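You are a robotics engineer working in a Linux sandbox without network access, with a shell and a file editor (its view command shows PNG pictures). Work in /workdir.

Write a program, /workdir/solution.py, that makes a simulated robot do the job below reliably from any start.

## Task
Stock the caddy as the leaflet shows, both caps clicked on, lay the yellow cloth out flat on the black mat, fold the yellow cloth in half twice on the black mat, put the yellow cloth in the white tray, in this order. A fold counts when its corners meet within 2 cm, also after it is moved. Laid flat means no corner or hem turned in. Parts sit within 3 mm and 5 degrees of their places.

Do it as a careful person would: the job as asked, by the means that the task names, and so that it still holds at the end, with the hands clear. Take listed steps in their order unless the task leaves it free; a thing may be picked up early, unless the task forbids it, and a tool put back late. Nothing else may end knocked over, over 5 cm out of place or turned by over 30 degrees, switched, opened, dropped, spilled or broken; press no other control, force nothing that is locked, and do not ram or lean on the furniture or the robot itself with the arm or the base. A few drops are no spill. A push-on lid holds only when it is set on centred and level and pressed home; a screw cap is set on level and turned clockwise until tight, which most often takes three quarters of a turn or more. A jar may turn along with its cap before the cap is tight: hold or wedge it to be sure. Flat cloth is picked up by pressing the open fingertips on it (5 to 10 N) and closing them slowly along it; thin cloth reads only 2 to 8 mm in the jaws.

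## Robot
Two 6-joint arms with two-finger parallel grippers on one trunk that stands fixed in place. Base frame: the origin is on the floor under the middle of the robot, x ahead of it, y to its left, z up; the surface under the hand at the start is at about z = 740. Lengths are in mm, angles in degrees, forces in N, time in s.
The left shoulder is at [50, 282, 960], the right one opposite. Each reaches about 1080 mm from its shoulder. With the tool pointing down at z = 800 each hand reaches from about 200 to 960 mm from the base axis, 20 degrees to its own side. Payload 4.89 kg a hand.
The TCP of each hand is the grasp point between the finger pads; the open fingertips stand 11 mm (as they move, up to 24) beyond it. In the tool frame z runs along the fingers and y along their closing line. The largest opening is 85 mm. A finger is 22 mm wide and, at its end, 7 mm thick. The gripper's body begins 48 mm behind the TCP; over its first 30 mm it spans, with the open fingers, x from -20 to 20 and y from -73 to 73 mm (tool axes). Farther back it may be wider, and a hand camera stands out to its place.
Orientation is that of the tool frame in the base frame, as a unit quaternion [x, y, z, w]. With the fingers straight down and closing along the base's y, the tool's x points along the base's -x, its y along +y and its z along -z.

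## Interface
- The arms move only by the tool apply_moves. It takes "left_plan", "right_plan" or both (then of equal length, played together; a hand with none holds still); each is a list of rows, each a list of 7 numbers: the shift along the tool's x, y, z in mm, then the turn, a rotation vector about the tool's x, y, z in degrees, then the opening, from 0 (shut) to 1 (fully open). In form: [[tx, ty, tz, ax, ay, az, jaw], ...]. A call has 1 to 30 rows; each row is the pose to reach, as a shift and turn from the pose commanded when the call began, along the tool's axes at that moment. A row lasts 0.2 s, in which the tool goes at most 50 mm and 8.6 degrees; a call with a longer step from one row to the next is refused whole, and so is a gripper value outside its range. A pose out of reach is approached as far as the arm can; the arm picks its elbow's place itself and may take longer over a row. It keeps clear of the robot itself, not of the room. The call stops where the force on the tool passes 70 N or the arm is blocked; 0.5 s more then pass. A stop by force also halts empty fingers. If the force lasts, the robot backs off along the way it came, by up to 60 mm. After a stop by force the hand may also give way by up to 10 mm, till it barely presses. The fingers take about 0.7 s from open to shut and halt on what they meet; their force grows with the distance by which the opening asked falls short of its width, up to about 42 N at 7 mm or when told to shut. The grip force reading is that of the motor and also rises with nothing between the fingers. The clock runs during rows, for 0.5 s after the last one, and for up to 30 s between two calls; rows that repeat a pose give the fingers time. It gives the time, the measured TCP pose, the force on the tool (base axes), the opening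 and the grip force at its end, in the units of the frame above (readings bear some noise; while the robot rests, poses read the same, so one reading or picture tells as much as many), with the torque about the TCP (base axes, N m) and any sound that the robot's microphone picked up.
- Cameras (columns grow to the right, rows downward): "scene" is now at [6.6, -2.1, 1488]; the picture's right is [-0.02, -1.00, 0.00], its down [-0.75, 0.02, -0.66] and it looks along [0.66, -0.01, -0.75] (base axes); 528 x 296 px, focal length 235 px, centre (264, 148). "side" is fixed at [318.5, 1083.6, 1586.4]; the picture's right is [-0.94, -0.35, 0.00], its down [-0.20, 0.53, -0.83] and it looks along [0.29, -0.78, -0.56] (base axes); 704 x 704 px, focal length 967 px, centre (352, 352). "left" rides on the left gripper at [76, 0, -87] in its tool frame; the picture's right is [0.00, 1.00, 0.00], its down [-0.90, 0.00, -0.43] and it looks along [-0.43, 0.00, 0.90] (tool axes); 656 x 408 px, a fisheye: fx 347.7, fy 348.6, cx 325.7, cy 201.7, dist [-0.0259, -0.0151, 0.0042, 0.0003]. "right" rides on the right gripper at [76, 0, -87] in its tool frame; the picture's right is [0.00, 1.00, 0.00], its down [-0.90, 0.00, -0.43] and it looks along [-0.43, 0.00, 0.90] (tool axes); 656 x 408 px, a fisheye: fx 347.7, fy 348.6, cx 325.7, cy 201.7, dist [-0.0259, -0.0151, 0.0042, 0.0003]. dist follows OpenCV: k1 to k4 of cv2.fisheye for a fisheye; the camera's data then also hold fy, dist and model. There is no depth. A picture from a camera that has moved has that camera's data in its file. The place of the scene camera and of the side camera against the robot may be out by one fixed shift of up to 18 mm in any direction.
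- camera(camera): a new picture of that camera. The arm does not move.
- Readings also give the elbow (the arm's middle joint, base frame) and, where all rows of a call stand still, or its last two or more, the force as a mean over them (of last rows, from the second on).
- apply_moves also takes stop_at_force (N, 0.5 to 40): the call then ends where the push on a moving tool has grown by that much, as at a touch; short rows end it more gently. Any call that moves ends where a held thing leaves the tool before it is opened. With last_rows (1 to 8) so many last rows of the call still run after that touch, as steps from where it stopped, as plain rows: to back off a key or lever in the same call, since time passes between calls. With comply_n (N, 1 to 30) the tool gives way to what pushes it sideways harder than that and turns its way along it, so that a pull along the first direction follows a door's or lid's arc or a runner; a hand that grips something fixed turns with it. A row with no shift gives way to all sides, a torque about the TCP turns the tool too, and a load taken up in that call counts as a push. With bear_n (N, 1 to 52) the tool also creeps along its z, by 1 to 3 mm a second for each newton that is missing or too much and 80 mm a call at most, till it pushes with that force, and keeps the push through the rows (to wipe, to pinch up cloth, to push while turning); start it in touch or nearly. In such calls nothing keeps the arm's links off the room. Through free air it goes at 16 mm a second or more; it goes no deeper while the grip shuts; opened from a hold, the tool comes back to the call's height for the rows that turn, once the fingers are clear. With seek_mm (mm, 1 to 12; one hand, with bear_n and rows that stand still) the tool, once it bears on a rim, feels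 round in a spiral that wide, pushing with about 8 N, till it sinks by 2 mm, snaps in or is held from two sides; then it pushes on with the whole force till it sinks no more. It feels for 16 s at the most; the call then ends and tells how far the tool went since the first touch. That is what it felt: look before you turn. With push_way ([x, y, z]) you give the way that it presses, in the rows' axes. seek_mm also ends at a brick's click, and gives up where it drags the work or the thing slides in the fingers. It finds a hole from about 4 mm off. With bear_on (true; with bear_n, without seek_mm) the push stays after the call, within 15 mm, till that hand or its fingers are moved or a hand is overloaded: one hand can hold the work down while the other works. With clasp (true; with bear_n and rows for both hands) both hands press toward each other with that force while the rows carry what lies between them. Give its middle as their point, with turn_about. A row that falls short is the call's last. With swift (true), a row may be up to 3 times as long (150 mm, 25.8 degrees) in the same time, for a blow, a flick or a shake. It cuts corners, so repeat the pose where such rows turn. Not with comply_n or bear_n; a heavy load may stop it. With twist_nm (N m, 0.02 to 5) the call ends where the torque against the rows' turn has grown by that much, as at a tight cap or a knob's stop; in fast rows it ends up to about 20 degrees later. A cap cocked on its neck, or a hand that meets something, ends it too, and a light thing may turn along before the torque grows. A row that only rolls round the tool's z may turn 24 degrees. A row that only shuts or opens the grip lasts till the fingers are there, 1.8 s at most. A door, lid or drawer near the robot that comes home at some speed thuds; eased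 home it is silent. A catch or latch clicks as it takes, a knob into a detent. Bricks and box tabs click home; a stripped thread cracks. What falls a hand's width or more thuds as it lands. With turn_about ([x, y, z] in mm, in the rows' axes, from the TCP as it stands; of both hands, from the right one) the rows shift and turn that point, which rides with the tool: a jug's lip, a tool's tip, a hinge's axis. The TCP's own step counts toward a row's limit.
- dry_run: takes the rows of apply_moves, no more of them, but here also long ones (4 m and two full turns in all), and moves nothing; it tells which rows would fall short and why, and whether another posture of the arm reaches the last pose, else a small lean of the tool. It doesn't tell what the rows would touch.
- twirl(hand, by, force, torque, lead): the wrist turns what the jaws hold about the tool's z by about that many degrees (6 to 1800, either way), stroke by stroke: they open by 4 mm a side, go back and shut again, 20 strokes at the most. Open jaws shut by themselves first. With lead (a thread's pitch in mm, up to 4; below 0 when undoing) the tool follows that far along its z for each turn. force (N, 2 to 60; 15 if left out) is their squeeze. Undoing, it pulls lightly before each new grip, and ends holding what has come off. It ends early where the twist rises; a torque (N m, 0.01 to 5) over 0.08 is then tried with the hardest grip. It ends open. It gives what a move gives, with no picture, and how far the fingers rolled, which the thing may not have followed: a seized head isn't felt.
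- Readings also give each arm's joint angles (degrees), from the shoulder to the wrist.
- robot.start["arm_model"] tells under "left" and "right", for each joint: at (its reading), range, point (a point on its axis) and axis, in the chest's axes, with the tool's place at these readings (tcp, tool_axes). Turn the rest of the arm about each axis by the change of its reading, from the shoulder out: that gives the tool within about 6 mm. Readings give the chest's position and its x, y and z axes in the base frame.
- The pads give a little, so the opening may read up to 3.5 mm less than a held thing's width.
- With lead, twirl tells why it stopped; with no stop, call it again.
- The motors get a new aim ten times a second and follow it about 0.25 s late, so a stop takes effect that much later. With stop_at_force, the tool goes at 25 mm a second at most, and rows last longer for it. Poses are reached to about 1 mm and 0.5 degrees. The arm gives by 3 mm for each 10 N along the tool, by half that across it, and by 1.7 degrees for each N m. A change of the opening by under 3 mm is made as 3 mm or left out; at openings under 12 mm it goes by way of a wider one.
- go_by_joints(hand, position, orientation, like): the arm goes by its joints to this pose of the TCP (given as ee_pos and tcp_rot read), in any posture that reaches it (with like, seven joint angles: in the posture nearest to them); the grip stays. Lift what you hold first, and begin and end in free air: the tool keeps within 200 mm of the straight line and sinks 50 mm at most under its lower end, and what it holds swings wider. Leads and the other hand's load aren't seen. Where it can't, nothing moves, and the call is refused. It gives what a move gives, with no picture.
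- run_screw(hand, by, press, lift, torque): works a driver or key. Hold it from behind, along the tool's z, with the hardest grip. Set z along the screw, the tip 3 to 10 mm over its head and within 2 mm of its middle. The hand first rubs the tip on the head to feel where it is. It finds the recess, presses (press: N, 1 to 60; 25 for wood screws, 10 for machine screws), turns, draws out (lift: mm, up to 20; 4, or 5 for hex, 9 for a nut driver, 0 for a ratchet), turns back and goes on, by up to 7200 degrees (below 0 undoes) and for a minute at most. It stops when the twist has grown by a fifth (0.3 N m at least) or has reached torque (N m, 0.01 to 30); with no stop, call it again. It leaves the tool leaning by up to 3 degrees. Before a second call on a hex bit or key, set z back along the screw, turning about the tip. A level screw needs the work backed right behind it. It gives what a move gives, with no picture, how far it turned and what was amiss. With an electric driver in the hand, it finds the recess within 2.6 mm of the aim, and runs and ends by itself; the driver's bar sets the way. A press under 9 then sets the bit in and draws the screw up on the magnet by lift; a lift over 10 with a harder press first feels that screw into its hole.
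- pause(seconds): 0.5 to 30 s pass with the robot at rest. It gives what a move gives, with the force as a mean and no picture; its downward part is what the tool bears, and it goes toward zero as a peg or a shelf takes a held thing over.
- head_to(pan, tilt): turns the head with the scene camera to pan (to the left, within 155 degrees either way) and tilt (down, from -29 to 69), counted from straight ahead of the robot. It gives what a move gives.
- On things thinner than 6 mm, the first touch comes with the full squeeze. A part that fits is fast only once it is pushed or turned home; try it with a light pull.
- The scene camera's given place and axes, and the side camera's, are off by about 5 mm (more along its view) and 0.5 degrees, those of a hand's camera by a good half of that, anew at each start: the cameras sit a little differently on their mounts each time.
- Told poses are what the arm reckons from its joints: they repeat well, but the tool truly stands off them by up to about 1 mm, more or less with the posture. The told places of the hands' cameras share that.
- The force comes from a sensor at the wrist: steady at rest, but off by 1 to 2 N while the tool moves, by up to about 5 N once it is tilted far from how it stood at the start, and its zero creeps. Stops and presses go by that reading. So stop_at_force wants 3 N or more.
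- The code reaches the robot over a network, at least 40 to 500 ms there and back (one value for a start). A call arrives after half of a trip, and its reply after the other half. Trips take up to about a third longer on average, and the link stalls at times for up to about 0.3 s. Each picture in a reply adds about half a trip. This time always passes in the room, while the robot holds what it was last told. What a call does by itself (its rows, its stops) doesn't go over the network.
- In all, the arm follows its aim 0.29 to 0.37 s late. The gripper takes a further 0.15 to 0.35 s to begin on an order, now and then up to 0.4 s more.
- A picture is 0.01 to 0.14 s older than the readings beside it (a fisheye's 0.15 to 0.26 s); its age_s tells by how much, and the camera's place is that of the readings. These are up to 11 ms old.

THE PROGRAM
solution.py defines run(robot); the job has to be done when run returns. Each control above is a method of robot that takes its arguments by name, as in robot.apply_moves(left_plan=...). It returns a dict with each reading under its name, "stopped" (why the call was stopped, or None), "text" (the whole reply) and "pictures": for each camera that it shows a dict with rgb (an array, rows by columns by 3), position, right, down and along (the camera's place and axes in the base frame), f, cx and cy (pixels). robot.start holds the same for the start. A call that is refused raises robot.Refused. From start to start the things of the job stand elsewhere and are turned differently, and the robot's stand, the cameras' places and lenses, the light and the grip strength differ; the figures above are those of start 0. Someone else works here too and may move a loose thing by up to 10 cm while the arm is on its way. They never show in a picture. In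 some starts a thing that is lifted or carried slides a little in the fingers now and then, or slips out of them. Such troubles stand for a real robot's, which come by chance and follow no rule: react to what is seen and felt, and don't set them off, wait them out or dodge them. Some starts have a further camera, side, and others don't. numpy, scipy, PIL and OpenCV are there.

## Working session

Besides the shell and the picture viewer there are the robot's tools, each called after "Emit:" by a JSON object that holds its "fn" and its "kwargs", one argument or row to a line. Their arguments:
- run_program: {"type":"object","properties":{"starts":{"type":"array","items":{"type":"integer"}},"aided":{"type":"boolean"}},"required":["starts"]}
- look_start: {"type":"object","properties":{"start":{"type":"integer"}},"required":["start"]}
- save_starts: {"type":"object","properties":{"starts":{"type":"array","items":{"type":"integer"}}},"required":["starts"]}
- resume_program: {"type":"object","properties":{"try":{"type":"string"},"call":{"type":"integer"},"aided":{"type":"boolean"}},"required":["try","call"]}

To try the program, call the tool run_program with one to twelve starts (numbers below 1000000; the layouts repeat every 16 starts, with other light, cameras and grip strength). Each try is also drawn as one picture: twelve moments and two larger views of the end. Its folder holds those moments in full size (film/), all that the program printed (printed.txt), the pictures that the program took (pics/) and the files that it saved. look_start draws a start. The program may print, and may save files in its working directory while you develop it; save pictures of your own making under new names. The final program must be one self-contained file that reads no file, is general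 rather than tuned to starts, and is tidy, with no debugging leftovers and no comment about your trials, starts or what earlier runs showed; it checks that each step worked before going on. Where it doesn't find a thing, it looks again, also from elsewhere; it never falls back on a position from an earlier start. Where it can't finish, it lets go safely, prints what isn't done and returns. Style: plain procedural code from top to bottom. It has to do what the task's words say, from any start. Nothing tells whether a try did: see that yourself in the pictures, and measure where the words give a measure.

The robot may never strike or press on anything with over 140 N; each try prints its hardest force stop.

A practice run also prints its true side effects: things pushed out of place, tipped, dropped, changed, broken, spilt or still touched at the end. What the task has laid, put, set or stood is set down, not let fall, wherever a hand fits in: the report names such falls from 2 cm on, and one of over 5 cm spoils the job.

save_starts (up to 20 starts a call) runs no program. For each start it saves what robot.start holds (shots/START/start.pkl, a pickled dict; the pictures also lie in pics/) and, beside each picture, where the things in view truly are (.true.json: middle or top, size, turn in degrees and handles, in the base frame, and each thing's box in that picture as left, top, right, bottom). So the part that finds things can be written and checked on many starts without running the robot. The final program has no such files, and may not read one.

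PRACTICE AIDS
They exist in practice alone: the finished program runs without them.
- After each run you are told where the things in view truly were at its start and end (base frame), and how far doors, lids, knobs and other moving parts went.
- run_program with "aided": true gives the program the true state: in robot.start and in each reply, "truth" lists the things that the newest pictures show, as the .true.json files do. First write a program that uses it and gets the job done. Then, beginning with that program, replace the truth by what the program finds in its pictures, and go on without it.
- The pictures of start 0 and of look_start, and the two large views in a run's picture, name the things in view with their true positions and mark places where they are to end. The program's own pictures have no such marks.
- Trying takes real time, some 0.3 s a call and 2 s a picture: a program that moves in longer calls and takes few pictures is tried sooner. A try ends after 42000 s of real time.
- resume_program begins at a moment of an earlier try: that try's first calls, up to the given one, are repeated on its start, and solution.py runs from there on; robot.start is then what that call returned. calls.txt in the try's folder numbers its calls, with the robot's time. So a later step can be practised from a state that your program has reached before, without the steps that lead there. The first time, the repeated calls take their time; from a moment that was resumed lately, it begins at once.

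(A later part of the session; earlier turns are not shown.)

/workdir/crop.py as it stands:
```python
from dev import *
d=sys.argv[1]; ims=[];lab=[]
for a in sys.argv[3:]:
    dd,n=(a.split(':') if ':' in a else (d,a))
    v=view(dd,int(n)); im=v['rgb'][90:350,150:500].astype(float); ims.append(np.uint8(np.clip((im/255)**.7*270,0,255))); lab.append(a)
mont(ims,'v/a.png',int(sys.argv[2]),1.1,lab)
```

View /workdir/v/a.png

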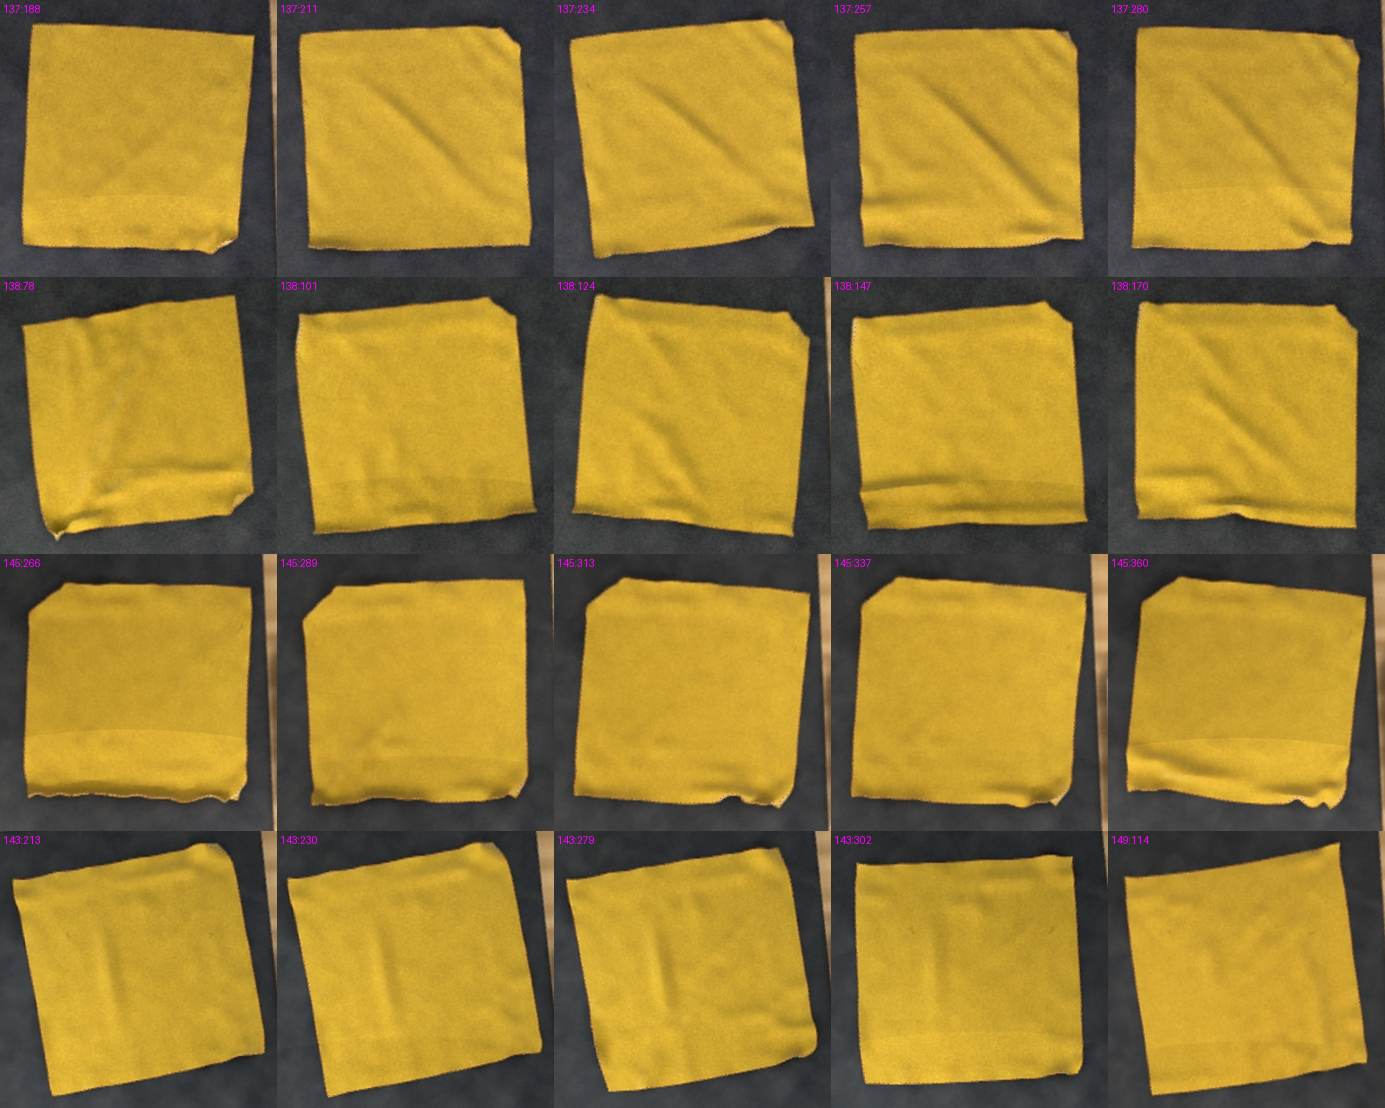

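```bash
cd /workdir && cat > pst.py <<'E'
import sys,re,glob,collections,numpy as np
R=[]
for d in sorted(glob.glob('runs/02[26]_*')):
    L=[l for l in open(d+'/log.txt') if l[0].isdigit()]
    P=lambda l:{m[0]:(float(m[1]),float(m[2]),float(m[3])) for m in re.findall(r' ([lr]) \[[^\]]* ([\d.]+)\] F\[[^\]]* (-?\d+)\] w([\d.]+)',l)}
    for a,b in zip(L,L[1:]):
        if 'pinch/jaws' in b:
            A,B=P(a),P(b)
            for h in B: R.append((d[5:],int(b.split()[0]),a.split()[1].split('/')[0],h,*A[h],B[h][2]))
T=collections.defaultdict(list)
for r in R: T[r[2],round(r[6]/5)*5].append(r)
for k,v in sorted(T.items()):
    f=[r for r in v if r[7]<.4]; g=[r for r in v if r[7]>=.4]
    print(k,len(f),'/',len(v),'z,F fail',np.round(np.mean([r[4:6] for r in f],0),1) if f else '','ok',np.round(np.mean([r[4:6] for r in g],0),1))
f=[r for r in R if r[7]<.4 and r[6]>30]
print(' '.join('%s:%d%s'%(r[0][-3:],r[1],r[3]) for r in f))
E
python3 pst.py; python3 crop.py 026_start137 4 43 47 026_start141:292 026_start141:296 026_start139:40 026_start139:44 026_start136:232 026_start136:236 026_start140:60 026_start140:64 026_start138:174 026_start138:178 && echo ok
```

```text
('fold_again', 35) 0 / 1 z,F fail  ok [767.7   6. ]
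('fold_again', 40) 0 / 1 z,F fail  ok [765.4   9. ]
('fold_again', 45) 0 / 1 z,F fail  ok [765.  10.]
('fold_once', 25) 0 / 2 z,F fail  ok [767.   6.]
('fold_once', 35) 0 / 4 z,F fail  ok [766.5   5.5]
('lay_by_hem', 25) 32 / 88 z,F fail [767.4   4.8] ok [767.7   5. ]
('lay_by_hem', 35) 0 / 64 z,F fail  ok [766.3   4.9]
('open_out', 35) 15 / 105 z,F fail [767.4   5.3] ok [767.7   5. ]
('put_away', 45) 0 / 1 z,F fail  ok [766.8   6. ]
('put_away', 60) 0 / 2 z,F fail  ok [763.8   7.5]
('take_tip', 35) 0 / 1 z,F fail  ok [765.9   6. ]
('take_tip', 45) 7 / 99 z,F fail [771.5   4.6] ok [765.8   5. ]
('take_trailing_corner', 35) 30 / 97 z,F fail [766.7   4.9] ok [766.9   4.9]
129:198l 129:213l 129:228l 131:60r 131:150l 131:165l 131:180l 131:195l 131:275r 131:290r 131:305r 132:121r 132:136r 132:286l 135:190l 136:234r 136:400r 136:447r 137:45l 137:315r 137:425r 138:176r 138:220r 138:436r 139:42l 139:89r 139:156r 139:235l 139:332l 139:385l 140:62r 140:151r 140:281l 141:30r 141:45r 141:72l 141:108l 141:218l 142:42l 142:75l 142:110l 142:143l 143:62r 143:146l 144:67r 144:194l 144:367l 144:402l 144:425r 145:61r 150:59r 150:173r
ok
```

```bash
cd /workdir && ls && wc -l src/*.py && cat src/a_head.py src/b_motion.py
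```

```text
M17.pkl
build.py
crop.py
dev.py
fake.py
kin.py
lg.sh
lib0.py
m0.npy
mont.py
om.py
pics
pst.py
runs
sh.sh
shots
solution.py
src
src_old1
start0
summ.py
sv.py
t1.py
t2.py
t3.py
t4.py
t5.py
t6.py
t7.py
t8.py
t9.py
top.py
tr.py
v
x_cloth.py
x_drop.py
x_flip.py
x_mid.py
x_p2.py
   95 src/a_head.py
   79 src/b_motion.py
  272 src/c_vision.py
  152 src/d_parts.py
  348 src/e_caddy.py
  123 src/f_outline.py
  208 src/g_spread.py
  101 src/h_fold.py
   13 src/x_main.py
   54 src/z_debug.py
 1445 total
"""Stock the cleaning caddy, then lay the yellow cloth flat, fold it twice and put it in the tray."""
import cv2
import numpy as np
from scipy.optimize import least_squares
from scipy.spatial.transform import Rotation

TABLE = 740.0
MAT = 742.0
UP = np.array([0.0, 0.0, 1.0])
HANDS = ("left", "right")
SIDE = {"left": 1, "right": -1}
ARM_BASE = {hand: np.array([60.0, 420.0 * side]) for hand, side in SIDE.items()}
WRIST_OFFSET = 133.0
FULL = 85.0  # widest opening of the jaws
CAMERA = np.array([76.0, 0.0, -87.0])  # place of a hand's camera in its tool frame

now = {}    # the latest readings
asked = {}  # the opening last asked of each hand, mm
mount = {}  # how each hand's camera sits off its told place: shift in mm, turn in degrees
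neutral = {}  # the mat's colour in each hand's camera, which all other colours are judged against


class Stuck(Exception):
    """A step of the job can't be finished."""


# ---------------------------------------------------------------- geometry

def unit(v):
    v = np.asarray(v, float)
    return v / np.maximum(np.linalg.norm(v, axis=-1, keepdims=True), 1e-9)


def length(v):
    return np.linalg.norm(v, axis=-1)


def heading(v):
    return np.degrees(np.arctan2(v[1], v[0]))


def toward(angle):
    a = np.radians(angle)
    return np.stack([np.cos(a), np.sin(a)], -1)


def wrap(angle, period=360):
    return (angle + period / 2) % period - period / 2


def at(xy, z):
    """Points with the given plan position at height z."""
    xy = np.asarray(xy, float)[..., :2]
    return np.concatenate([xy, np.broadcast_to(z, xy.shape[:-1])[..., None]], -1)


def turn(rotvec):
    return Rotation.from_rotvec(np.array(rotvec, float), degrees=True).as_matrix()


def rotvec(matrix):
    return Rotation.from_matrix(matrix).as_rotvec(degrees=True)


def swing(a, b):
    """The shortest turn that takes direction a to direction b."""
    axis = np.cross(a, b)
    return turn(unit(axis) * np.degrees(np.arctan2(length(axis), np.dot(a, b))))


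def down(yaw, pitch=0.0):
    """Tool pointing down. Its camera looks toward yaw, and a negative pitch leans the fingers that way."""
    return turn(UP * yaw) @ turn([0, pitch, 0]) @ np.diag([-1.0, 1.0, -1.0])


def middle_yaw(hand, place):
    """The yaw at which the wrist is in the middle of its range when the tool points down at this place."""
    out = np.asarray(place)[:2] - ARM_BASE[hand]
    return heading(out) + SIDE[hand] * np.degrees(np.arcsin(min(1, WRIST_OFFSET / length(out))))


def lean_and_yaw(hand, place, axes):
    lean = swing(-UP, axes[:, 2])
    middle = middle_yaw(hand, place)
    return np.r_[rotvec(lean), middle + wrap(heading(-(lean.T @ axes)[:, 0]) - middle)]


def tip(opening):
    """How far the fingertips stand beyond the TCP."""
    return np.sqrt(57.15 ** 2 - (opening / 2 - 5.8) ** 2) - 32.8


def ramp(value, zero, one):
    return np.clip((value - zero) / (one - zero), 0, 1)


# ---------------------------------------------------------------- moving

def pose(hand, readings=now):
    return np.array(readings[hand + "_ee_pos"], float), Rotation.from_quat(readings[hand + "_tcp_rot"]).as_matrix()


def note(reply):
    now.clear()
    now.update(reply)


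def fell_short(reply):
    return any("approached as far" in key for key in reply)


def as_rows(path, place, axes):
    return [[*map(float, (p - place) @ axes), *map(float, rotvec(axes.T @ a)), float(w / FULL)] for p, a, w in path]


def play(robot, paths, **options):
    """Run one path of (place, axes, opening) a hand. True if it ran to its end."""
    for first in range(0, len(next(iter(paths.values()))), 30):
        plans = {hand + "_plan": as_rows(path[first:first + 30], *(path[first - 1][:2] if first else pose(hand)))
                 for hand, path in paths.items()}
        asked.update({hand: path[:first + 30][-1][2] for hand, path in paths.items()})
        note(robot.apply_moves(**plans, **options))
        if now["stopped"] or fell_short(now):
            return False
    return True


def go_through(robot, ways, step=45, ease=1, settle=0, **options):
    """Take each hand through its list of goals (place, axes, opening); what is None or left out stays as it is."""
    knots, openings = {}, dict(asked)
    for hand, goals in ways.items():
        state = [*pose(hand), asked[hand]]
        knots[hand] = []
        for goal in [(), *goals]:
            state = [old if new is None else new for old, new in zip(state, (*goal, None, None, None))]
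            knots[hand].append(np.r_[state[0], lean_and_yaw(hand, *state[:2])])
        openings[hand] = state[2]
    spans = np.diff(list(knots.values()), axis=1)
    rows = np.maximum(length(spans[..., :3]) / step, (length(spans[..., 3:6]) + np.abs(spans[..., 6])) / 8.2).max(0)
    times = np.r_[0, np.cumsum(rows + 1e-6)]
    count = int(np.ceil(times[-1]))
    ticks = times[-1] * np.r_[np.cumsum(np.convolve(np.ones(count) / count, np.ones(ease) / ease)), np.ones(settle)]
    paths = {}
    for hand in ways:
        states = np.transpose([np.interp(ticks, times, column) for column in np.transpose(knots[hand])])
        paths[hand] = [(v[:3], turn(v[3:6]) @ down(v[6]), openings[hand]) for v in states]
    return play(robot, paths, **options)


def go_all(robot, goals, **options):
    return go_through(robot, {hand: [goal] for hand, goal in goals.items()}, **options)


def go(robot, hand, place=None, axes=None, opening=None, **options):
    return go_all(robot, {hand: (place, axes, opening)}, **options)


def shift(robot, hand, by, **options):
    return go(robot, hand, pose(hand)[0] + by, **options)


def rise(robot, hands, z, **options):
    low = {hand: (at(pose(hand)[0], z),) for hand in hands if pose(hand)[0][2] < z - 3}
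    return not low or go_all(robot, low, **options)


def jaws(robot, hands, opening):
    return play(robot, {hand: [(*pose(hand), opening)] for hand in hands})


def park(robot, hands):
    rise(robot, hands, 900)
    go_all(robot, {hand: ([430, 440 * SIDE[hand], 1000], down(0), FULL) for hand in hands})
```

```bash
cd /workdir && cat src/f_outline.py src/g_spread.py
```

```text
# ---------------------------------------------------------------- seeing the cloth

CLOTH = 290.0  # the length of its sides


def left_of(v):
    return np.stack([-v[..., 1], v[..., 0]], -1)


def area_of(outline):
    return cv2.contourArea(np.float32(outline), True)


def depth_in(outline, point):
    """How far a point lies inside an outline; negative outside."""
    return cv2.pointPolygonTest(np.float32(outline), (float(point[0]), float(point[1])), True)


def trace_outline(views, low, high, z=MAT + 2):
    """The cloth's outline in plan, anticlockwise with a point every 2 mm, and whether all of it was in view."""
    grid = at(plan_grid(low, high, 1.5), z)
    seen = sum(shown(view, grid) for view in views)
    weights = [shown(view, grid) * unit(view["position"] - grid)[..., 2] ** 16 for view in views]
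    yellow = sum(w * colour_at(view, "yellow", grid) for w, view in zip(weights, views)) / (sum(weights) + 1e-12)
    blobs = cv2.findContours(np.uint8(cv2.GaussianBlur(yellow, (0, 0), 0.7).T > 0.5), cv2.RETR_EXTERNAL, cv2.CHAIN_APPROX_NONE)[0]
    cells = max(blobs, key=cv2.contourArea)[:, 0] if blobs else None
    if cells is None or cv2.contourArea(cells) < 900:
        return None, False
    whole = (cv2.erode(np.uint8(seen > 0.5), np.ones((7, 7)))[tuple(cells.T)] == 0).sum() < 4
    points = np.mean([np.roll(grid[tuple(cells.T)][:, :2], k, 0) for k in (-1, 0, 1)], 0)
    points = points if area_of(points) > 0 else points[::-1]
    along = np.r_[0, np.cumsum(length(np.diff(points, axis=0)))]
    return np.transpose([np.interp(np.arange(0, along[-1], 2), along, column) for column in points.T]), whole


def see_cloth(robot, mat, hand="right"):
    """The cloth's outline, from as many views as it takes to see all of it."""
    views, outline = [], None
    for x, y, pitch in ((-170, 50 * SIDE[hand], 5), (-10, 70 * SIDE[hand], 0), (50, -330, -12), (-170, -330, 5), (-60, 150, -10)):
        if hand == "right" or y > -200:
            rise(robot, [hand], 900)
            views.append(look_from(robot, hand, at(on_mat(mat, x, y), 1170), 0, pitch))
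            outline, whole = trace_outline(views, mat[0][:2] - [330, 600], mat[0][:2] + [560, 450])
            if whole and len(views) > 1:
                break
    if outline is None:
        raise Stuck("the yellow cloth was not found")
    trace("outline", len(views), whole, area_of(outline) / CLOTH ** 2, in_mat(mat, outline).min(0), in_mat(mat, outline).max(0))
    keep("outline", (views, outline))
    return outline


def corners_of(outline):
    """The outline's sharp corners: their index, place, the ways of the sides before and after, and their angle."""
    before, after = np.roll(outline, 18, 0) - outline, np.roll(outline, -18, 0) - outline
    angles = (heading(before.T) - heading(after.T)) % 360
    sharpest = angles <= np.min([np.roll(angles, k) for k in range(-12, 13)], 0)
    corners = []
    for i in np.flatnonzero(sharpest & (angles < 128)):
        sides = [outline[(i + way * np.arange(6, 31)) % len(outline)] for way in (-1, 1)]
        back, ahead = (unit(side[-8:].mean(0) - side[:8].mean(0)) for side in sides)
        corners.append(dict(index=i, place=outline[i], back=back, ahead=ahead, angle=(heading(back) - heading(ahead)) % 360))
    return corners


def stretch_of(outline, first, last):
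    return outline[np.arange(first, first + (last - first) % len(outline) + 1) % len(outline)]


def bow_of(points):
    """How far a stretch of outline strays from the straight line between its ends."""
    return np.abs((points - points[0]) @ left_of(unit(points[-1] - points[0]))).max()


def whole_hems(outline):
    """The stretches of the outline that look like a whole hem: their two corners, and how far they are from perfect."""
    corners, hems = corners_of(outline), []
    for a, b in zip(corners, corners[1:] + corners[:1]):
        span = length(b["place"] - a["place"])
        if CLOTH - 50 < span < CLOTH + 14:
            bow = bow_of(stretch_of(outline, a["index"], b["index"]))
            flaw = abs(span - CLOTH) / 40 + bow / 30 + (abs(a["angle"] - 90) + abs(b["angle"] - 90)) / 40
            if flaw < 2.2:
                hems.append((a, b, flaw))
    return hems


def quad_of(outline):
    """The corners, anticlockwise, of the four-sided figure whose sides best follow the outline."""
    corners = cv2.boxPoints(cv2.minAreaRect(np.float32(outline))).astype(float)
    corners = corners if area_of(corners) > 0 else corners[::-1]
    ends = [length(outline - corner).argmin() for corner in corners]
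    lines = []
    for k in range(4):
        side = stretch_of(outline, ends[k], ends[(k + 1) % 4])
        if len(side) < 20:
            return corners
        way, point = cv2.fitLine(np.float32(side[4:-4]), cv2.DIST_HUBER, 0, 0.01, 0.01).reshape(2, 2)
        lines.append(np.r_[left_of(way), -left_of(way) @ point])
    meets = np.cross(np.roll(lines, 1, 0), lines)
    return meets[:, :2] / meets[:, 2:] if np.abs(meets[:, 2]).min() > 0.5 else corners


def lies_flat(mat, outline):
    """Whether the whole cloth is spread on the mat, with no corner or hem turned in."""
    quad = quad_of(outline)
    sides = length(quad - np.roll(quad, 1, 0))
    missing = [-depth_in(outline, corner) for corner in quad]
    trace("flat?", area_of(outline) / CLOTH ** 2, sides, np.array(missing))
    return (area_of(outline) > 0.96 * CLOTH ** 2 and sides.min() > CLOTH - 11 and max(missing) < 11
            and outside_box(in_mat(mat, outline), *MAT_HALF).max() < -5)


def still_there(view, outline, place):
    """Whether the cloth near a place still lies as the outline has it."""
    spots = plan_grid(place[:2] - 70, place[:2] + 71, 10).reshape(-1, 2)
    depths = np.array([depth_in(outline, spot) for spot in spots])
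    telling = (np.abs(depths) > 12) & (shown(view, at(spots, MAT)) > 0.9)
    agree = ((colour_at(view, "yellow", at(spots, MAT)) > 0.4) == (depths > 0))[telling]
    trace("still there", agree.mean(), len(agree))
    return agree.sum() >= 0.8 * len(agree)


# ---------------------------------------------------------------- laying the cloth out

PINCH = 34.0  # the opening with which cloth is pinched
MIDDLE = (20.0, -55.0)  # where on the mat the cloth is laid out, well away from the caddy


def fingertips(hand):
    place, axes = pose(hand)
    return place + axes[:, 2] * tip(0)


def tips_at(point, yaw, lean=(0.0, 0.0)):
    """The pose with the shut fingertips at a point and the hand leaning toward lean, whose length is in degrees."""
    axes = turn(at(left_of(np.asarray(lean, float)), 0)) @ down(yaw)
    return point - axes[:, 2] * tip(0), axes


def yaw_across(hand, place, way):
    """The yaw at which the fingers close along a way, with the camera on the hand's own side."""
    liked = middle_yaw(hand, place) - 45 * SIDE[hand]
    return liked + wrap(heading(way) + 90 - liked, 180)


def has_cloth(hand):
    return asked[hand] == 0 and now[hand + "_width"] > 0.4


def pinch(robot, mat, outline, grips, opening=PINCH, force=5):
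    """Pinch the cloth at a (place, closing way) for each hand. True if they all hold it."""
    hands = list(grips)
    floors = {hand: floor_at(mat, place) + tip(opening) for hand, (place, _) in grips.items()}
    rise(robot, hands, 890)
    if not go_all(robot, {hand: (at(place, 890), down(yaw_across(hand, place, way)), opening) for hand, (place, way) in grips.items()}):
        return False
    go_all(robot, {hand: (at(grips[hand][0], floors[hand] + 45),) for hand in hands}, ease=2)
    for hand in hands:
        go(robot, hand, at(grips[hand][0], floors[hand] + 5), step=5, stop_at_force=4)
    if outline is not None and not still_there(look(robot, hands[0]), outline, grips[hands[0]][0]):
        return False
    play(robot, {hand: [(*pose(hand), opening)] * 8 for hand in hands}, bear_n=force)
    jaws(robot, hands, 0)
    go_all(robot, {hand: (pose(hand)[0] + 12 * UP,) for hand in hands}, step=5)
    keep("shot", [look(robot, hand) for hand in hands])
    return all(has_cloth(hand) for hand in hands)


def carry(robot, ways, **options):
    """Take the cloth through way points. True if the hands got there and still hold it."""
    return go_through(robot, ways, **options) and all(has_cloth(hand) for hand in ways)


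def draw_off(robot, hands, opening, way, steps):
    """Open the fingers and take them away from the cloth, by steps along a way and up."""
    jaws(robot, hands, opening)
    keep("shot", [look(robot, hand) for hand in hands])
    go_through(robot, {hand: [(pose(hand)[0] + at(way * out, up),) for out, up in steps] for hand in hands}, step=12)


def leave_cloth(robot, hands):
    """Bring whatever cloth these hands hold down to the table, open them and lift them clear."""
    holding = [hand for hand in hands if has_cloth(hand) and pose(hand)[0][2] > 800]
    if holding:
        go_all(robot, {hand: (at(pose(hand)[0], min(pose(hand)[0][2], 880)),) for hand in holding}, ease=2)
        go_all(robot, {hand: (at(pose(hand)[0], 790),) for hand in holding}, step=5, stop_at_force=5)
    if any(asked[hand] == 0 for hand in hands):
        jaws(robot, hands, 50)
    rise(robot, hands, 900, step=30)


def tip_grip(outline, point, depth):
    """Where and along which way to pinch the outline's tip at this point."""
    inward = unit(outline[length(outline - point) < 50].mean(0) - point)
    if depth_in(outline, point + depth * inward) < 5:
        inward = unit(outline.mean(0) - point)
    return point + depth * inward, inward


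def take_tip(robot, mat, outline, attempt):
    """Pinch one of the cloth's outermost tips with the right hand."""
    x, y = in_mat(mat, outline).T
    awkward = np.maximum([length(outline - ARM_BASE["right"]) - 860, np.abs(x) - 200, y - 140], 0).sum(0)
    merit = length(outline - outline.mean(0)) - 3 * awkward
    for _ in range(attempt % 3):
        merit[length(outline - outline[merit.argmax()]) < 40] = -1e4
    return pinch(robot, mat, outline, {"right": tip_grip(outline, outline[merit.argmax()], 22)}, 44)


def lay_train(robot, mat):
    """Let the cloth hang from the right hand and drag it across the mat, so that it trails out straight."""
    far, near = on_mat(mat, 165, 50), on_mat(mat, -255, -200)
    lean = -45 * unit(far - ARM_BASE["right"])
    lift = [(at(pose("right")[0], 930),), tips_at(at(on_mat(mat, 60, -120), MAT + 390), 60, lean), tips_at(at(far, MAT + 370), 60, lean)]
    drag = [tips_at(at((far + near) / 2, MAT + 130), 60), tips_at(at(near, MAT + 45), 60)]
    return carry(robot, {"right": lift}, step=35, ease=5, settle=2) and carry(robot, {"right": drag}, ease=2)


def take_trailing_corner(robot, mat, hand, spot, merit_of):
    """While the other hand holds the cloth, look at a spot on the mat and pinch the best point of the outline."""
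    view = look_from(robot, hand, at(on_mat(mat, *spot), 1130), 0, 16)
    outline, _ = trace_outline([view], mat[0][:2] - [220, 300], mat[0][:2] + [280, 280])
    keep("outline", ([view], outline))
    if outline is None:
        return False
    return pinch(robot, mat, outline, {hand: tip_grip(outline, outline[merit_of(outline).argmax()], 19)})


def between_hands(mat, span, x, z, lean=0.0):
    """Poses of both hands, side by side over the mat and leaning toward the robot."""
    yaw = heading(mat[1][:, 0])
    return {hand: tips_at(at(on_mat(mat, x, MIDDLE[1] + side * span / 2), MAT + z), yaw - 90 * side, -lean * toward(yaw))
            for hand, side in SIDE.items()}


def carry_between(robot, mat, span, stations, **options):
    poses = [between_hands(mat, span, *station) for station in stations]
    return carry(robot, {hand: [both[hand] for both in poses] for hand in HANDS}, **options)


def span_now():
    return length(fingertips("left") - fingertips("right"))


def hang_between(robot, mat, widest):
    """Lift the cloth by both hands, swing it round till it hangs across the mat, and draw it out."""
    left, right = fingertips("left"), fingertips("right")
    first, last = heading(left - right), heading(mat[1][:, 1])
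    yaws = {hand: lean_and_yaw(hand, *pose(hand))[3] for hand in HANDS}
    ways = {hand: [] for hand in HANDS}
    for share, z in ((0, 90), (0.25, 180), (0.5, 250), (0.75, 300), (1, 320)):
        middle = (1 - share) * (left + right)[:2] / 2 + share * on_mat(mat, *MIDDLE)
        across = toward(first + share * wrap(last - first)) * (span_now() / 2 - 8 * np.sin(np.pi * share))
        for hand, side in SIDE.items():
            ways[hand].append(tips_at(at(middle + side * across, MAT + z), (1 - share) * yaws[hand] + share * (last - 90 - 90 * side)))
    if not carry(robot, ways, step=35, ease=4):
        return False
    if span_now() < widest - 10:
        carry_between(robot, mat, widest, [(MIDDLE[0], 320)], step=3, stop_at_force=3)
    keep("shot", robot.camera(camera="scene"))
    return all(has_cloth(hand) for hand in HANDS)


def lay_toward_robot(robot, mat):
    """Lay the hanging cloth down and sweep the hem that was held out flat."""
    near = MIDDLE[0] - CLOTH / 2
    if carry_between(robot, mat, span_now(), [(205, 310, 20), (205, 270, 20), (near + 80, 45), (near + 25, 7)], ease=3):
        draw_off(robot, HANDS, 50, -mat[1][:2, 0], [(0, -4), (65, -4), (80, 30)])


def lay_away_from_robot(robot, mat):
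    far = MIDDLE[0] + CLOTH / 2
    if carry_between(robot, mat, span_now(), [(-215, 310), (-215, 270), (far - 75, 45), (far - 19, 9)], ease=3):
        draw_off(robot, HANDS, 24, mat[1][:2, 0], V["off"])


def open_out(robot, mat):
    """From the right hand's hold on any part of the cloth, get hold of two neighbouring corners and lay it down.

    What trails farthest behind one hand is a corner. What trails farthest behind a line drawn through a corner
    is a neighbour of that corner.
    """
    def behind_right(outline):
        return length(outline - fingertips("right")[:2])

    def behind_line(outline):
        return in_mat(mat, outline)[:, 0] - np.maximum(length(outline - fingertips("left")[:2]) - CLOTH, 0)

    if not (lay_train(robot, mat) and take_trailing_corner(robot, mat, "left", (0, 0), behind_right)
            and hang_between(robot, mat, 300)
            and carry_between(robot, mat, span_now(), [(190, 310, 20), (190, 260, 20), (-90, 100), (-190, 60)], ease=3)):
        return
    leave_cloth(robot, ["right"])
    if take_trailing_corner(robot, mat, "right", (30, -70), behind_line) and hang_between(robot, mat, CLOTH - 30):
        lay_toward_robot(robot, mat)


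def lay_by_hem(robot, mat, outline, a, b):
    """Take a hem near its two corners, let the cloth hang and lay it down."""
    hem = stretch_of(outline, a["index"], b["index"])
    inward = left_of(unit(hem[-1] - hem[0]))
    places = sorted(hem[[V["in"] // 2, -V["in"] // 2]] + (V["bite"] / 2 - 4) * inward, key=lambda place: -in_mat(mat, place)[1])
    if pinch(robot, mat, outline, {hand: (place, inward) for hand, place in zip(HANDS, places)}, V["bite"]) and hang_between(robot, mat, CLOTH - 2 * V["in"]):
        (lay_away_from_robot if inward @ mat[1][:2, 0] < 0 and V["away"] else lay_toward_robot)(robot, mat)


def spread_cloth(robot, mat):
    """Work on the cloth till it lies flat on the mat. Gives its outline."""
    misses = lays = 0
    for _ in range(14):
        outline = see_cloth(robot, mat)
        if lies_flat(mat, outline):
            return outline
        hems = whole_hems(outline) if area_of(outline) > 0.4 * CLOTH ** 2 and lays < 4 else []
        hems = [(a, b, flaw, unit(b["place"] - a["place"]) @ mat[1][:2, 1]) for a, b, flaw in hems]
        hems = [(a, b, flaw - 0.3 * across * (-1 if lays % 2 and V["away"] else 1)) for a, b, flaw, across in hems if abs(across) > 0.5]
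        trace("hems", [(in_mat(mat, a["place"]).round(), in_mat(mat, b["place"]).round(), round(float(flaw), 2)) for a, b, flaw in hems])
        if hems:
            lay_by_hem(robot, mat, outline, *min(hems, key=lambda hem: hem[2])[:2])
            lays += 1
        elif take_tip(robot, mat, outline, misses):
            open_out(robot, mat)
            misses = lays = 0
        else:
            misses += 1
        leave_cloth(robot, HANDS)
        park(robot, ["left"])
    raise Stuck("the cloth could not be laid out flat")
```

```bash
cd /workdir && cat src/h_fold.py src/x_main.py src/z_debug.py x_cloth.py build.py
```

```text
# ---------------------------------------------------------------- folding the cloth and putting it away

TRAY_HALF = 102.5
TRAY_RIM = 764.0


def quad_toward(outline, way):
    """The outline's four corners, anticlockwise, beginning with the two that lie farthest back along a way."""
    quad = quad_of(outline)
    return np.roll(quad, -((quad + np.roll(quad, -1, 0)) @ way).argmin(), 0)


def along_way(grips, way, stations):
    """Way points for hands that hold the cloth at these grips: so far along a way, so high, and leaning so much."""
    return {hand: [tips_at(at(grip[0] + way * far, MAT + z), yaw_across(hand, *grip), way * lean) for far, z, lean in stations]
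            for hand, grip in grips.items()}


def fold_at(robot, grips, way, far):
    """Lift the cloth by its pinched middle line till the halves hang together, and lay it down along a way."""
    if not carry(robot, along_way(grips, way, [(0, 150, 0), (far - 170, 155, 0)]), step=25, ease=3, settle=2):
        return
    keep("shot", (robot.camera(camera="scene"), look(robot, "right")))
    if carry(robot, along_way(grips, way, [(far - 160, 130, 10), (far - 55, 40, 45), (far, 18, 45)]), step=25, ease=2):
        draw_off(robot, list(grips), 28, way, [(30, 15), (50, 60)])


def fold_once(robot, mat, outline):
    """Fold the cloth across, leaving the crease at the far side."""
    near_left, near_right, far_right, far_left = quad_toward(outline, mat[1][:2, 0])
    left, right = (near_left + far_left) / 2, (near_right + far_right) / 2
    across = unit(left - right)
    way = -left_of(across)
    grips = {"left": (left - 35 * across, way), "right": (right + 35 * across, way)}
    if pinch(robot, mat, outline, grips, V["o1"]):
        fold_at(robot, grips, way, 60 - in_mat(mat, (left + right) / 2)[0])


def fold_again(robot, mat, outline):
    """Fold the folded cloth across, leaving the new crease on the right."""
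    near_left, near_right, far_right, far_left = quad_toward(outline, mat[1][:2, 0])
    near, far = (near_left + near_right) / 2, (far_left + far_right) / 2
    way = -left_of(unit(far - near))
    grips = {"right": (near + V["at2"] * (far - near), way)}
    if pinch(robot, mat, outline, grips, V["o2"], 9):
        fold_at(robot, grips, way, 140 + in_mat(mat, near)[1])


def tray_pattern(xy):
    out = outside_box(xy, TRAY_HALF, TRAY_HALF)
    return np.where((out > -30) & (out < 12), -np.sign(out), 0)


def find_tray(robot, mat):
    """The middle of the tray's rim, and its axes."""
    for x, y in ((-70, -365), (-130, -440), (20, -300)):
        spot = on_mat(mat, x, y)
        for _ in range(2):
            rise(robot, ["right"], 900)
            view = look_from(robot, "right", at(spot, 1120), 0, 22)
            before = spot
            spot, yaw, score = match_plan([view], "white", TRAY_RIM, spot - 280, spot + 280, tray_pattern, 170, range(-44, 46, 2), 3)
            trace("tray", spot, yaw, score)
            if score < 0.5:
                break
            if length(spot - before) < 50:
                return at(spot, TRAY_RIM), turn(UP * yaw)
    raise Stuck("the white tray was not found")


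def put_away(robot, mat, outline):
    tray = find_tray(robot, mat)
    near_left, near_right, far_right, far_left = quad = quad_toward(outline, mat[1][:2, 0])
    inward = left_of(unit(far_right - near_right))
    grip = near_right + V["at2"] * (far_right - near_right) + 26 * inward
    if not pinch(robot, mat, outline, {"right": (grip, inward)}, 58, 7):
        return
    yaw, way = heading(tray[1][:, 0]), -tray[1][:2, 1]
    x = (grip - quad.mean(0)) @ -left_of(inward)
    if V["hang"]:
        ways = [tips_at(at(grip + 30 * inward, MAT + 100), yaw), tips_at(at(grip + 50 * inward, MAT + 180), yaw)]
        stations = (55, 180, 0), (60, 125, 10), (-10, 55, 30), (-52, 25, 30)
    else:
        ways = [tips_at(at(grip - 20 * inward, MAT + 50), yaw, way * 40)]
        stations = (130, 55, 45), (20, 50, 45), (-30, 38, 35), (-52, 25, 30)
    ways += [tips_at(at(on_mat(tray, x, y), MAT + z), yaw, way * lean) for y, z, lean in stations]
    if carry(robot, {"right": ways}, step=20, ease=3):
        draw_off(robot, ["right"], 34, way, [(15, 30), (25, 90)])


def fold_and_put_away(robot, mat):
    outline = spread_cloth(robot, mat)
    for step in (fold_once, fold_again, put_away):
        step(robot, mat, outline)
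        leave_cloth(robot, HANDS)
        park(robot, ["left"])
        outline = see_cloth(robot, mat)
        trace("AFTER", step.__name__, length(quad_of(outline) - np.roll(quad_of(outline), 1, 0)))
        keep("shot", look_from(robot, "right", at(outline.mean(0) - [30, 0], 960), 0, 10))

def run(robot):
    note(robot.start)
    for hand in HANDS:
        asked[hand], mount[hand] = FULL, np.zeros(6)
    try:
        park(robot, ["right"])
        mat = find_mat(robot, "left")
        caddy = stock_caddy(robot, mat)
        look_both_ways(robot, "left", caddy[0], 980)
        print("stocked")
    except Stuck as trouble:
        print("Not done:", trouble)


import pickle as _pk, time as _time, sys as _sys
np.set_printoptions(precision=2, suppress=True, linewidth=220)
_log = []
_n = [0]
_C = []
def _w(*a):
    with open('log.txt', 'a') as f: f.write(' '.join('%.2f' % x if isinstance(x, (float, np.floating)) else str(x).replace('\n', '') for x in a) + '\n')
def trace(*a): _w('  #', *a)
def keep(name, obj):
    if name == 'outline' and _C:
        c = np.array(_C[0]['own_corners']); _w('  # TRUE', c.astype(int).tolist(), _C[0]['lies_open'], _C[0]['top_z'], 'gaps', sorted(round(float(length(c[i] - c[j]))) for i in range(4) for j in range(i)))
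    if name == 'outline' and obj[1] is not None:
        views, o = obj; c = (o.min(0) + o.max(0)) / 2; g = at(plan_grid(c - 230, c + 230, 1.0)[:460, :460], MAT + 2)
        w = [shown(v, g) * unit(v['position'] - g)[..., 2] ** 16 + 1e-12 for v in views]
        im = (sum(a[..., None] * sample(v['rgb'], project(v, g)) for a, v in zip(w, views)) / sum(w)[..., None]).astype(np.uint8)
        for p in o[::3]: cv2.circle(im, tuple(np.round(p - c + 230).astype(int)[::-1].tolist()), 0, (255, 0, 0), -1)
        cv2.imwrite('o%03d.png' % _n[0], im[::-1, ::-1, ::-1])
_T0 = _time.time()
LIMIT = 2700
class _Spy:
    def __init__(self, robot): self.r = robot; self.start = robot.start; self.Refused = robot.Refused; self.T = {}
    def __getattr__(self, name):
        f = getattr(self.r, name)
        def call(**k):
            if _time.time() - _T0 > LIMIT: raise Stuck('time')
            t0 = _time.time(); r = f(**k); _n[0] += 1
            fr = _sys._getframe(1); names = []
            while fr and fr.f_code.co_name != 'run': names.append(fr.f_code.co_name); fr = fr.f_back
            who = '/'.join([n for n in names if n not in ('play', 'go_all', 'go', 'look', 'look_from')][:2][::-1])
            if name == 'camera':
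                p = r['pictures'][k['camera']]
                _pk.dump((dict(p, rgb=None), r.get('truth'), {a: b for a, b in now.items() if a not in ('pictures', 'arm_model')}, dict(mount), dict(neutral)), open('%03d_%s.pkl' % (_n[0], k['camera']), 'wb'))
                new = []
                for t in r.get('truth') or []:
                    if t['name'] == 'yellow cloth': _C[:] = [t]; v = (np.array(t['own_corners']).astype(int).tolist(), t['lies_open'], t['top_z'])
                    elif 'tilt' in t: v = ([int(x) for x in t['centre']], t['tilt'])
                    else: continue
                    if self.T.get(t['name']) != v: new.append((t['name'], *v))
                    self.T[t['name']] = v
                _w(_n[0], 'CAM', k['camera'], who, *new)
            elif name != 'dry_run':
                hs = [h for h in HANDS if h + '_plan' in k] or HANDS
                _w(_n[0], who, len(k.get(hs[0] + '_plan', [])), 't%.0f' % r['time_s'], '%.0fs' % (_time.time() - t0),
                   *['%s %s F%s w%s g%.0f' % (h[0], r[h + '_ee_pos'], [round(x) for x in r[h + '_force']], r[h + '_width'], r[h + '_finger_force']) for h in hs],
                   (r['stopped'] or '')[11:75], r.get('heard', ''), *[a[:40] for a in r if 'approached' in a or 'meet' in a])
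            return r
        return call
_run = run
def run(robot):
    t0 = _time.time()
    _run(_Spy(robot))
    _w('real time', _time.time() - t0)
V = {}
def run(robot):
    note(robot.start)
    rng = np.random.default_rng(int(robot.start["pictures"]["scene"]["rgb"].sum()))
    for k, opts in {"in": (16, 44), "bite": (24, 34), "away": (0, 1), "off": ([(0, 60)], [(0, -4), (45, -4), (55, 30)]), "o1": (26, 34), "o2": (44, 60), "at2": (.33, .45), "hang": (0, 1)}.items():
        V[k] = opts[rng.integers(len(opts))]
    trace("V", V)
    for hand in HANDS:
        asked[hand], mount[hand] = FULL, np.zeros(6)
    try:
        park(robot, ["right"])
        mat = find_mat(robot, "left")
        park(robot, ["left"])
        find_mat(robot, "right")
        fold_and_put_away(robot, mat)
    except Stuck as trouble:
        print("Not done:", trouble)
import glob,sys,re
final='final' in sys.argv
fs=sorted(glob.glob('src/[a-x]_*.py'))
s=''.join(open(f).read() for f in fs)
for a in sys.argv[1:]:
    if a.endswith('.py'): s+='\n\n'+open(a).read()
if final: s=''.join(l for l in s.splitlines(True) if not re.match(r'\s*(trace|keep)\(',l))
else: s+=open('src/z_debug.py').read()
compile(s,'s','exec'); open('solution.py','w').write(s); print(len(s.splitlines()),'lines')
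```

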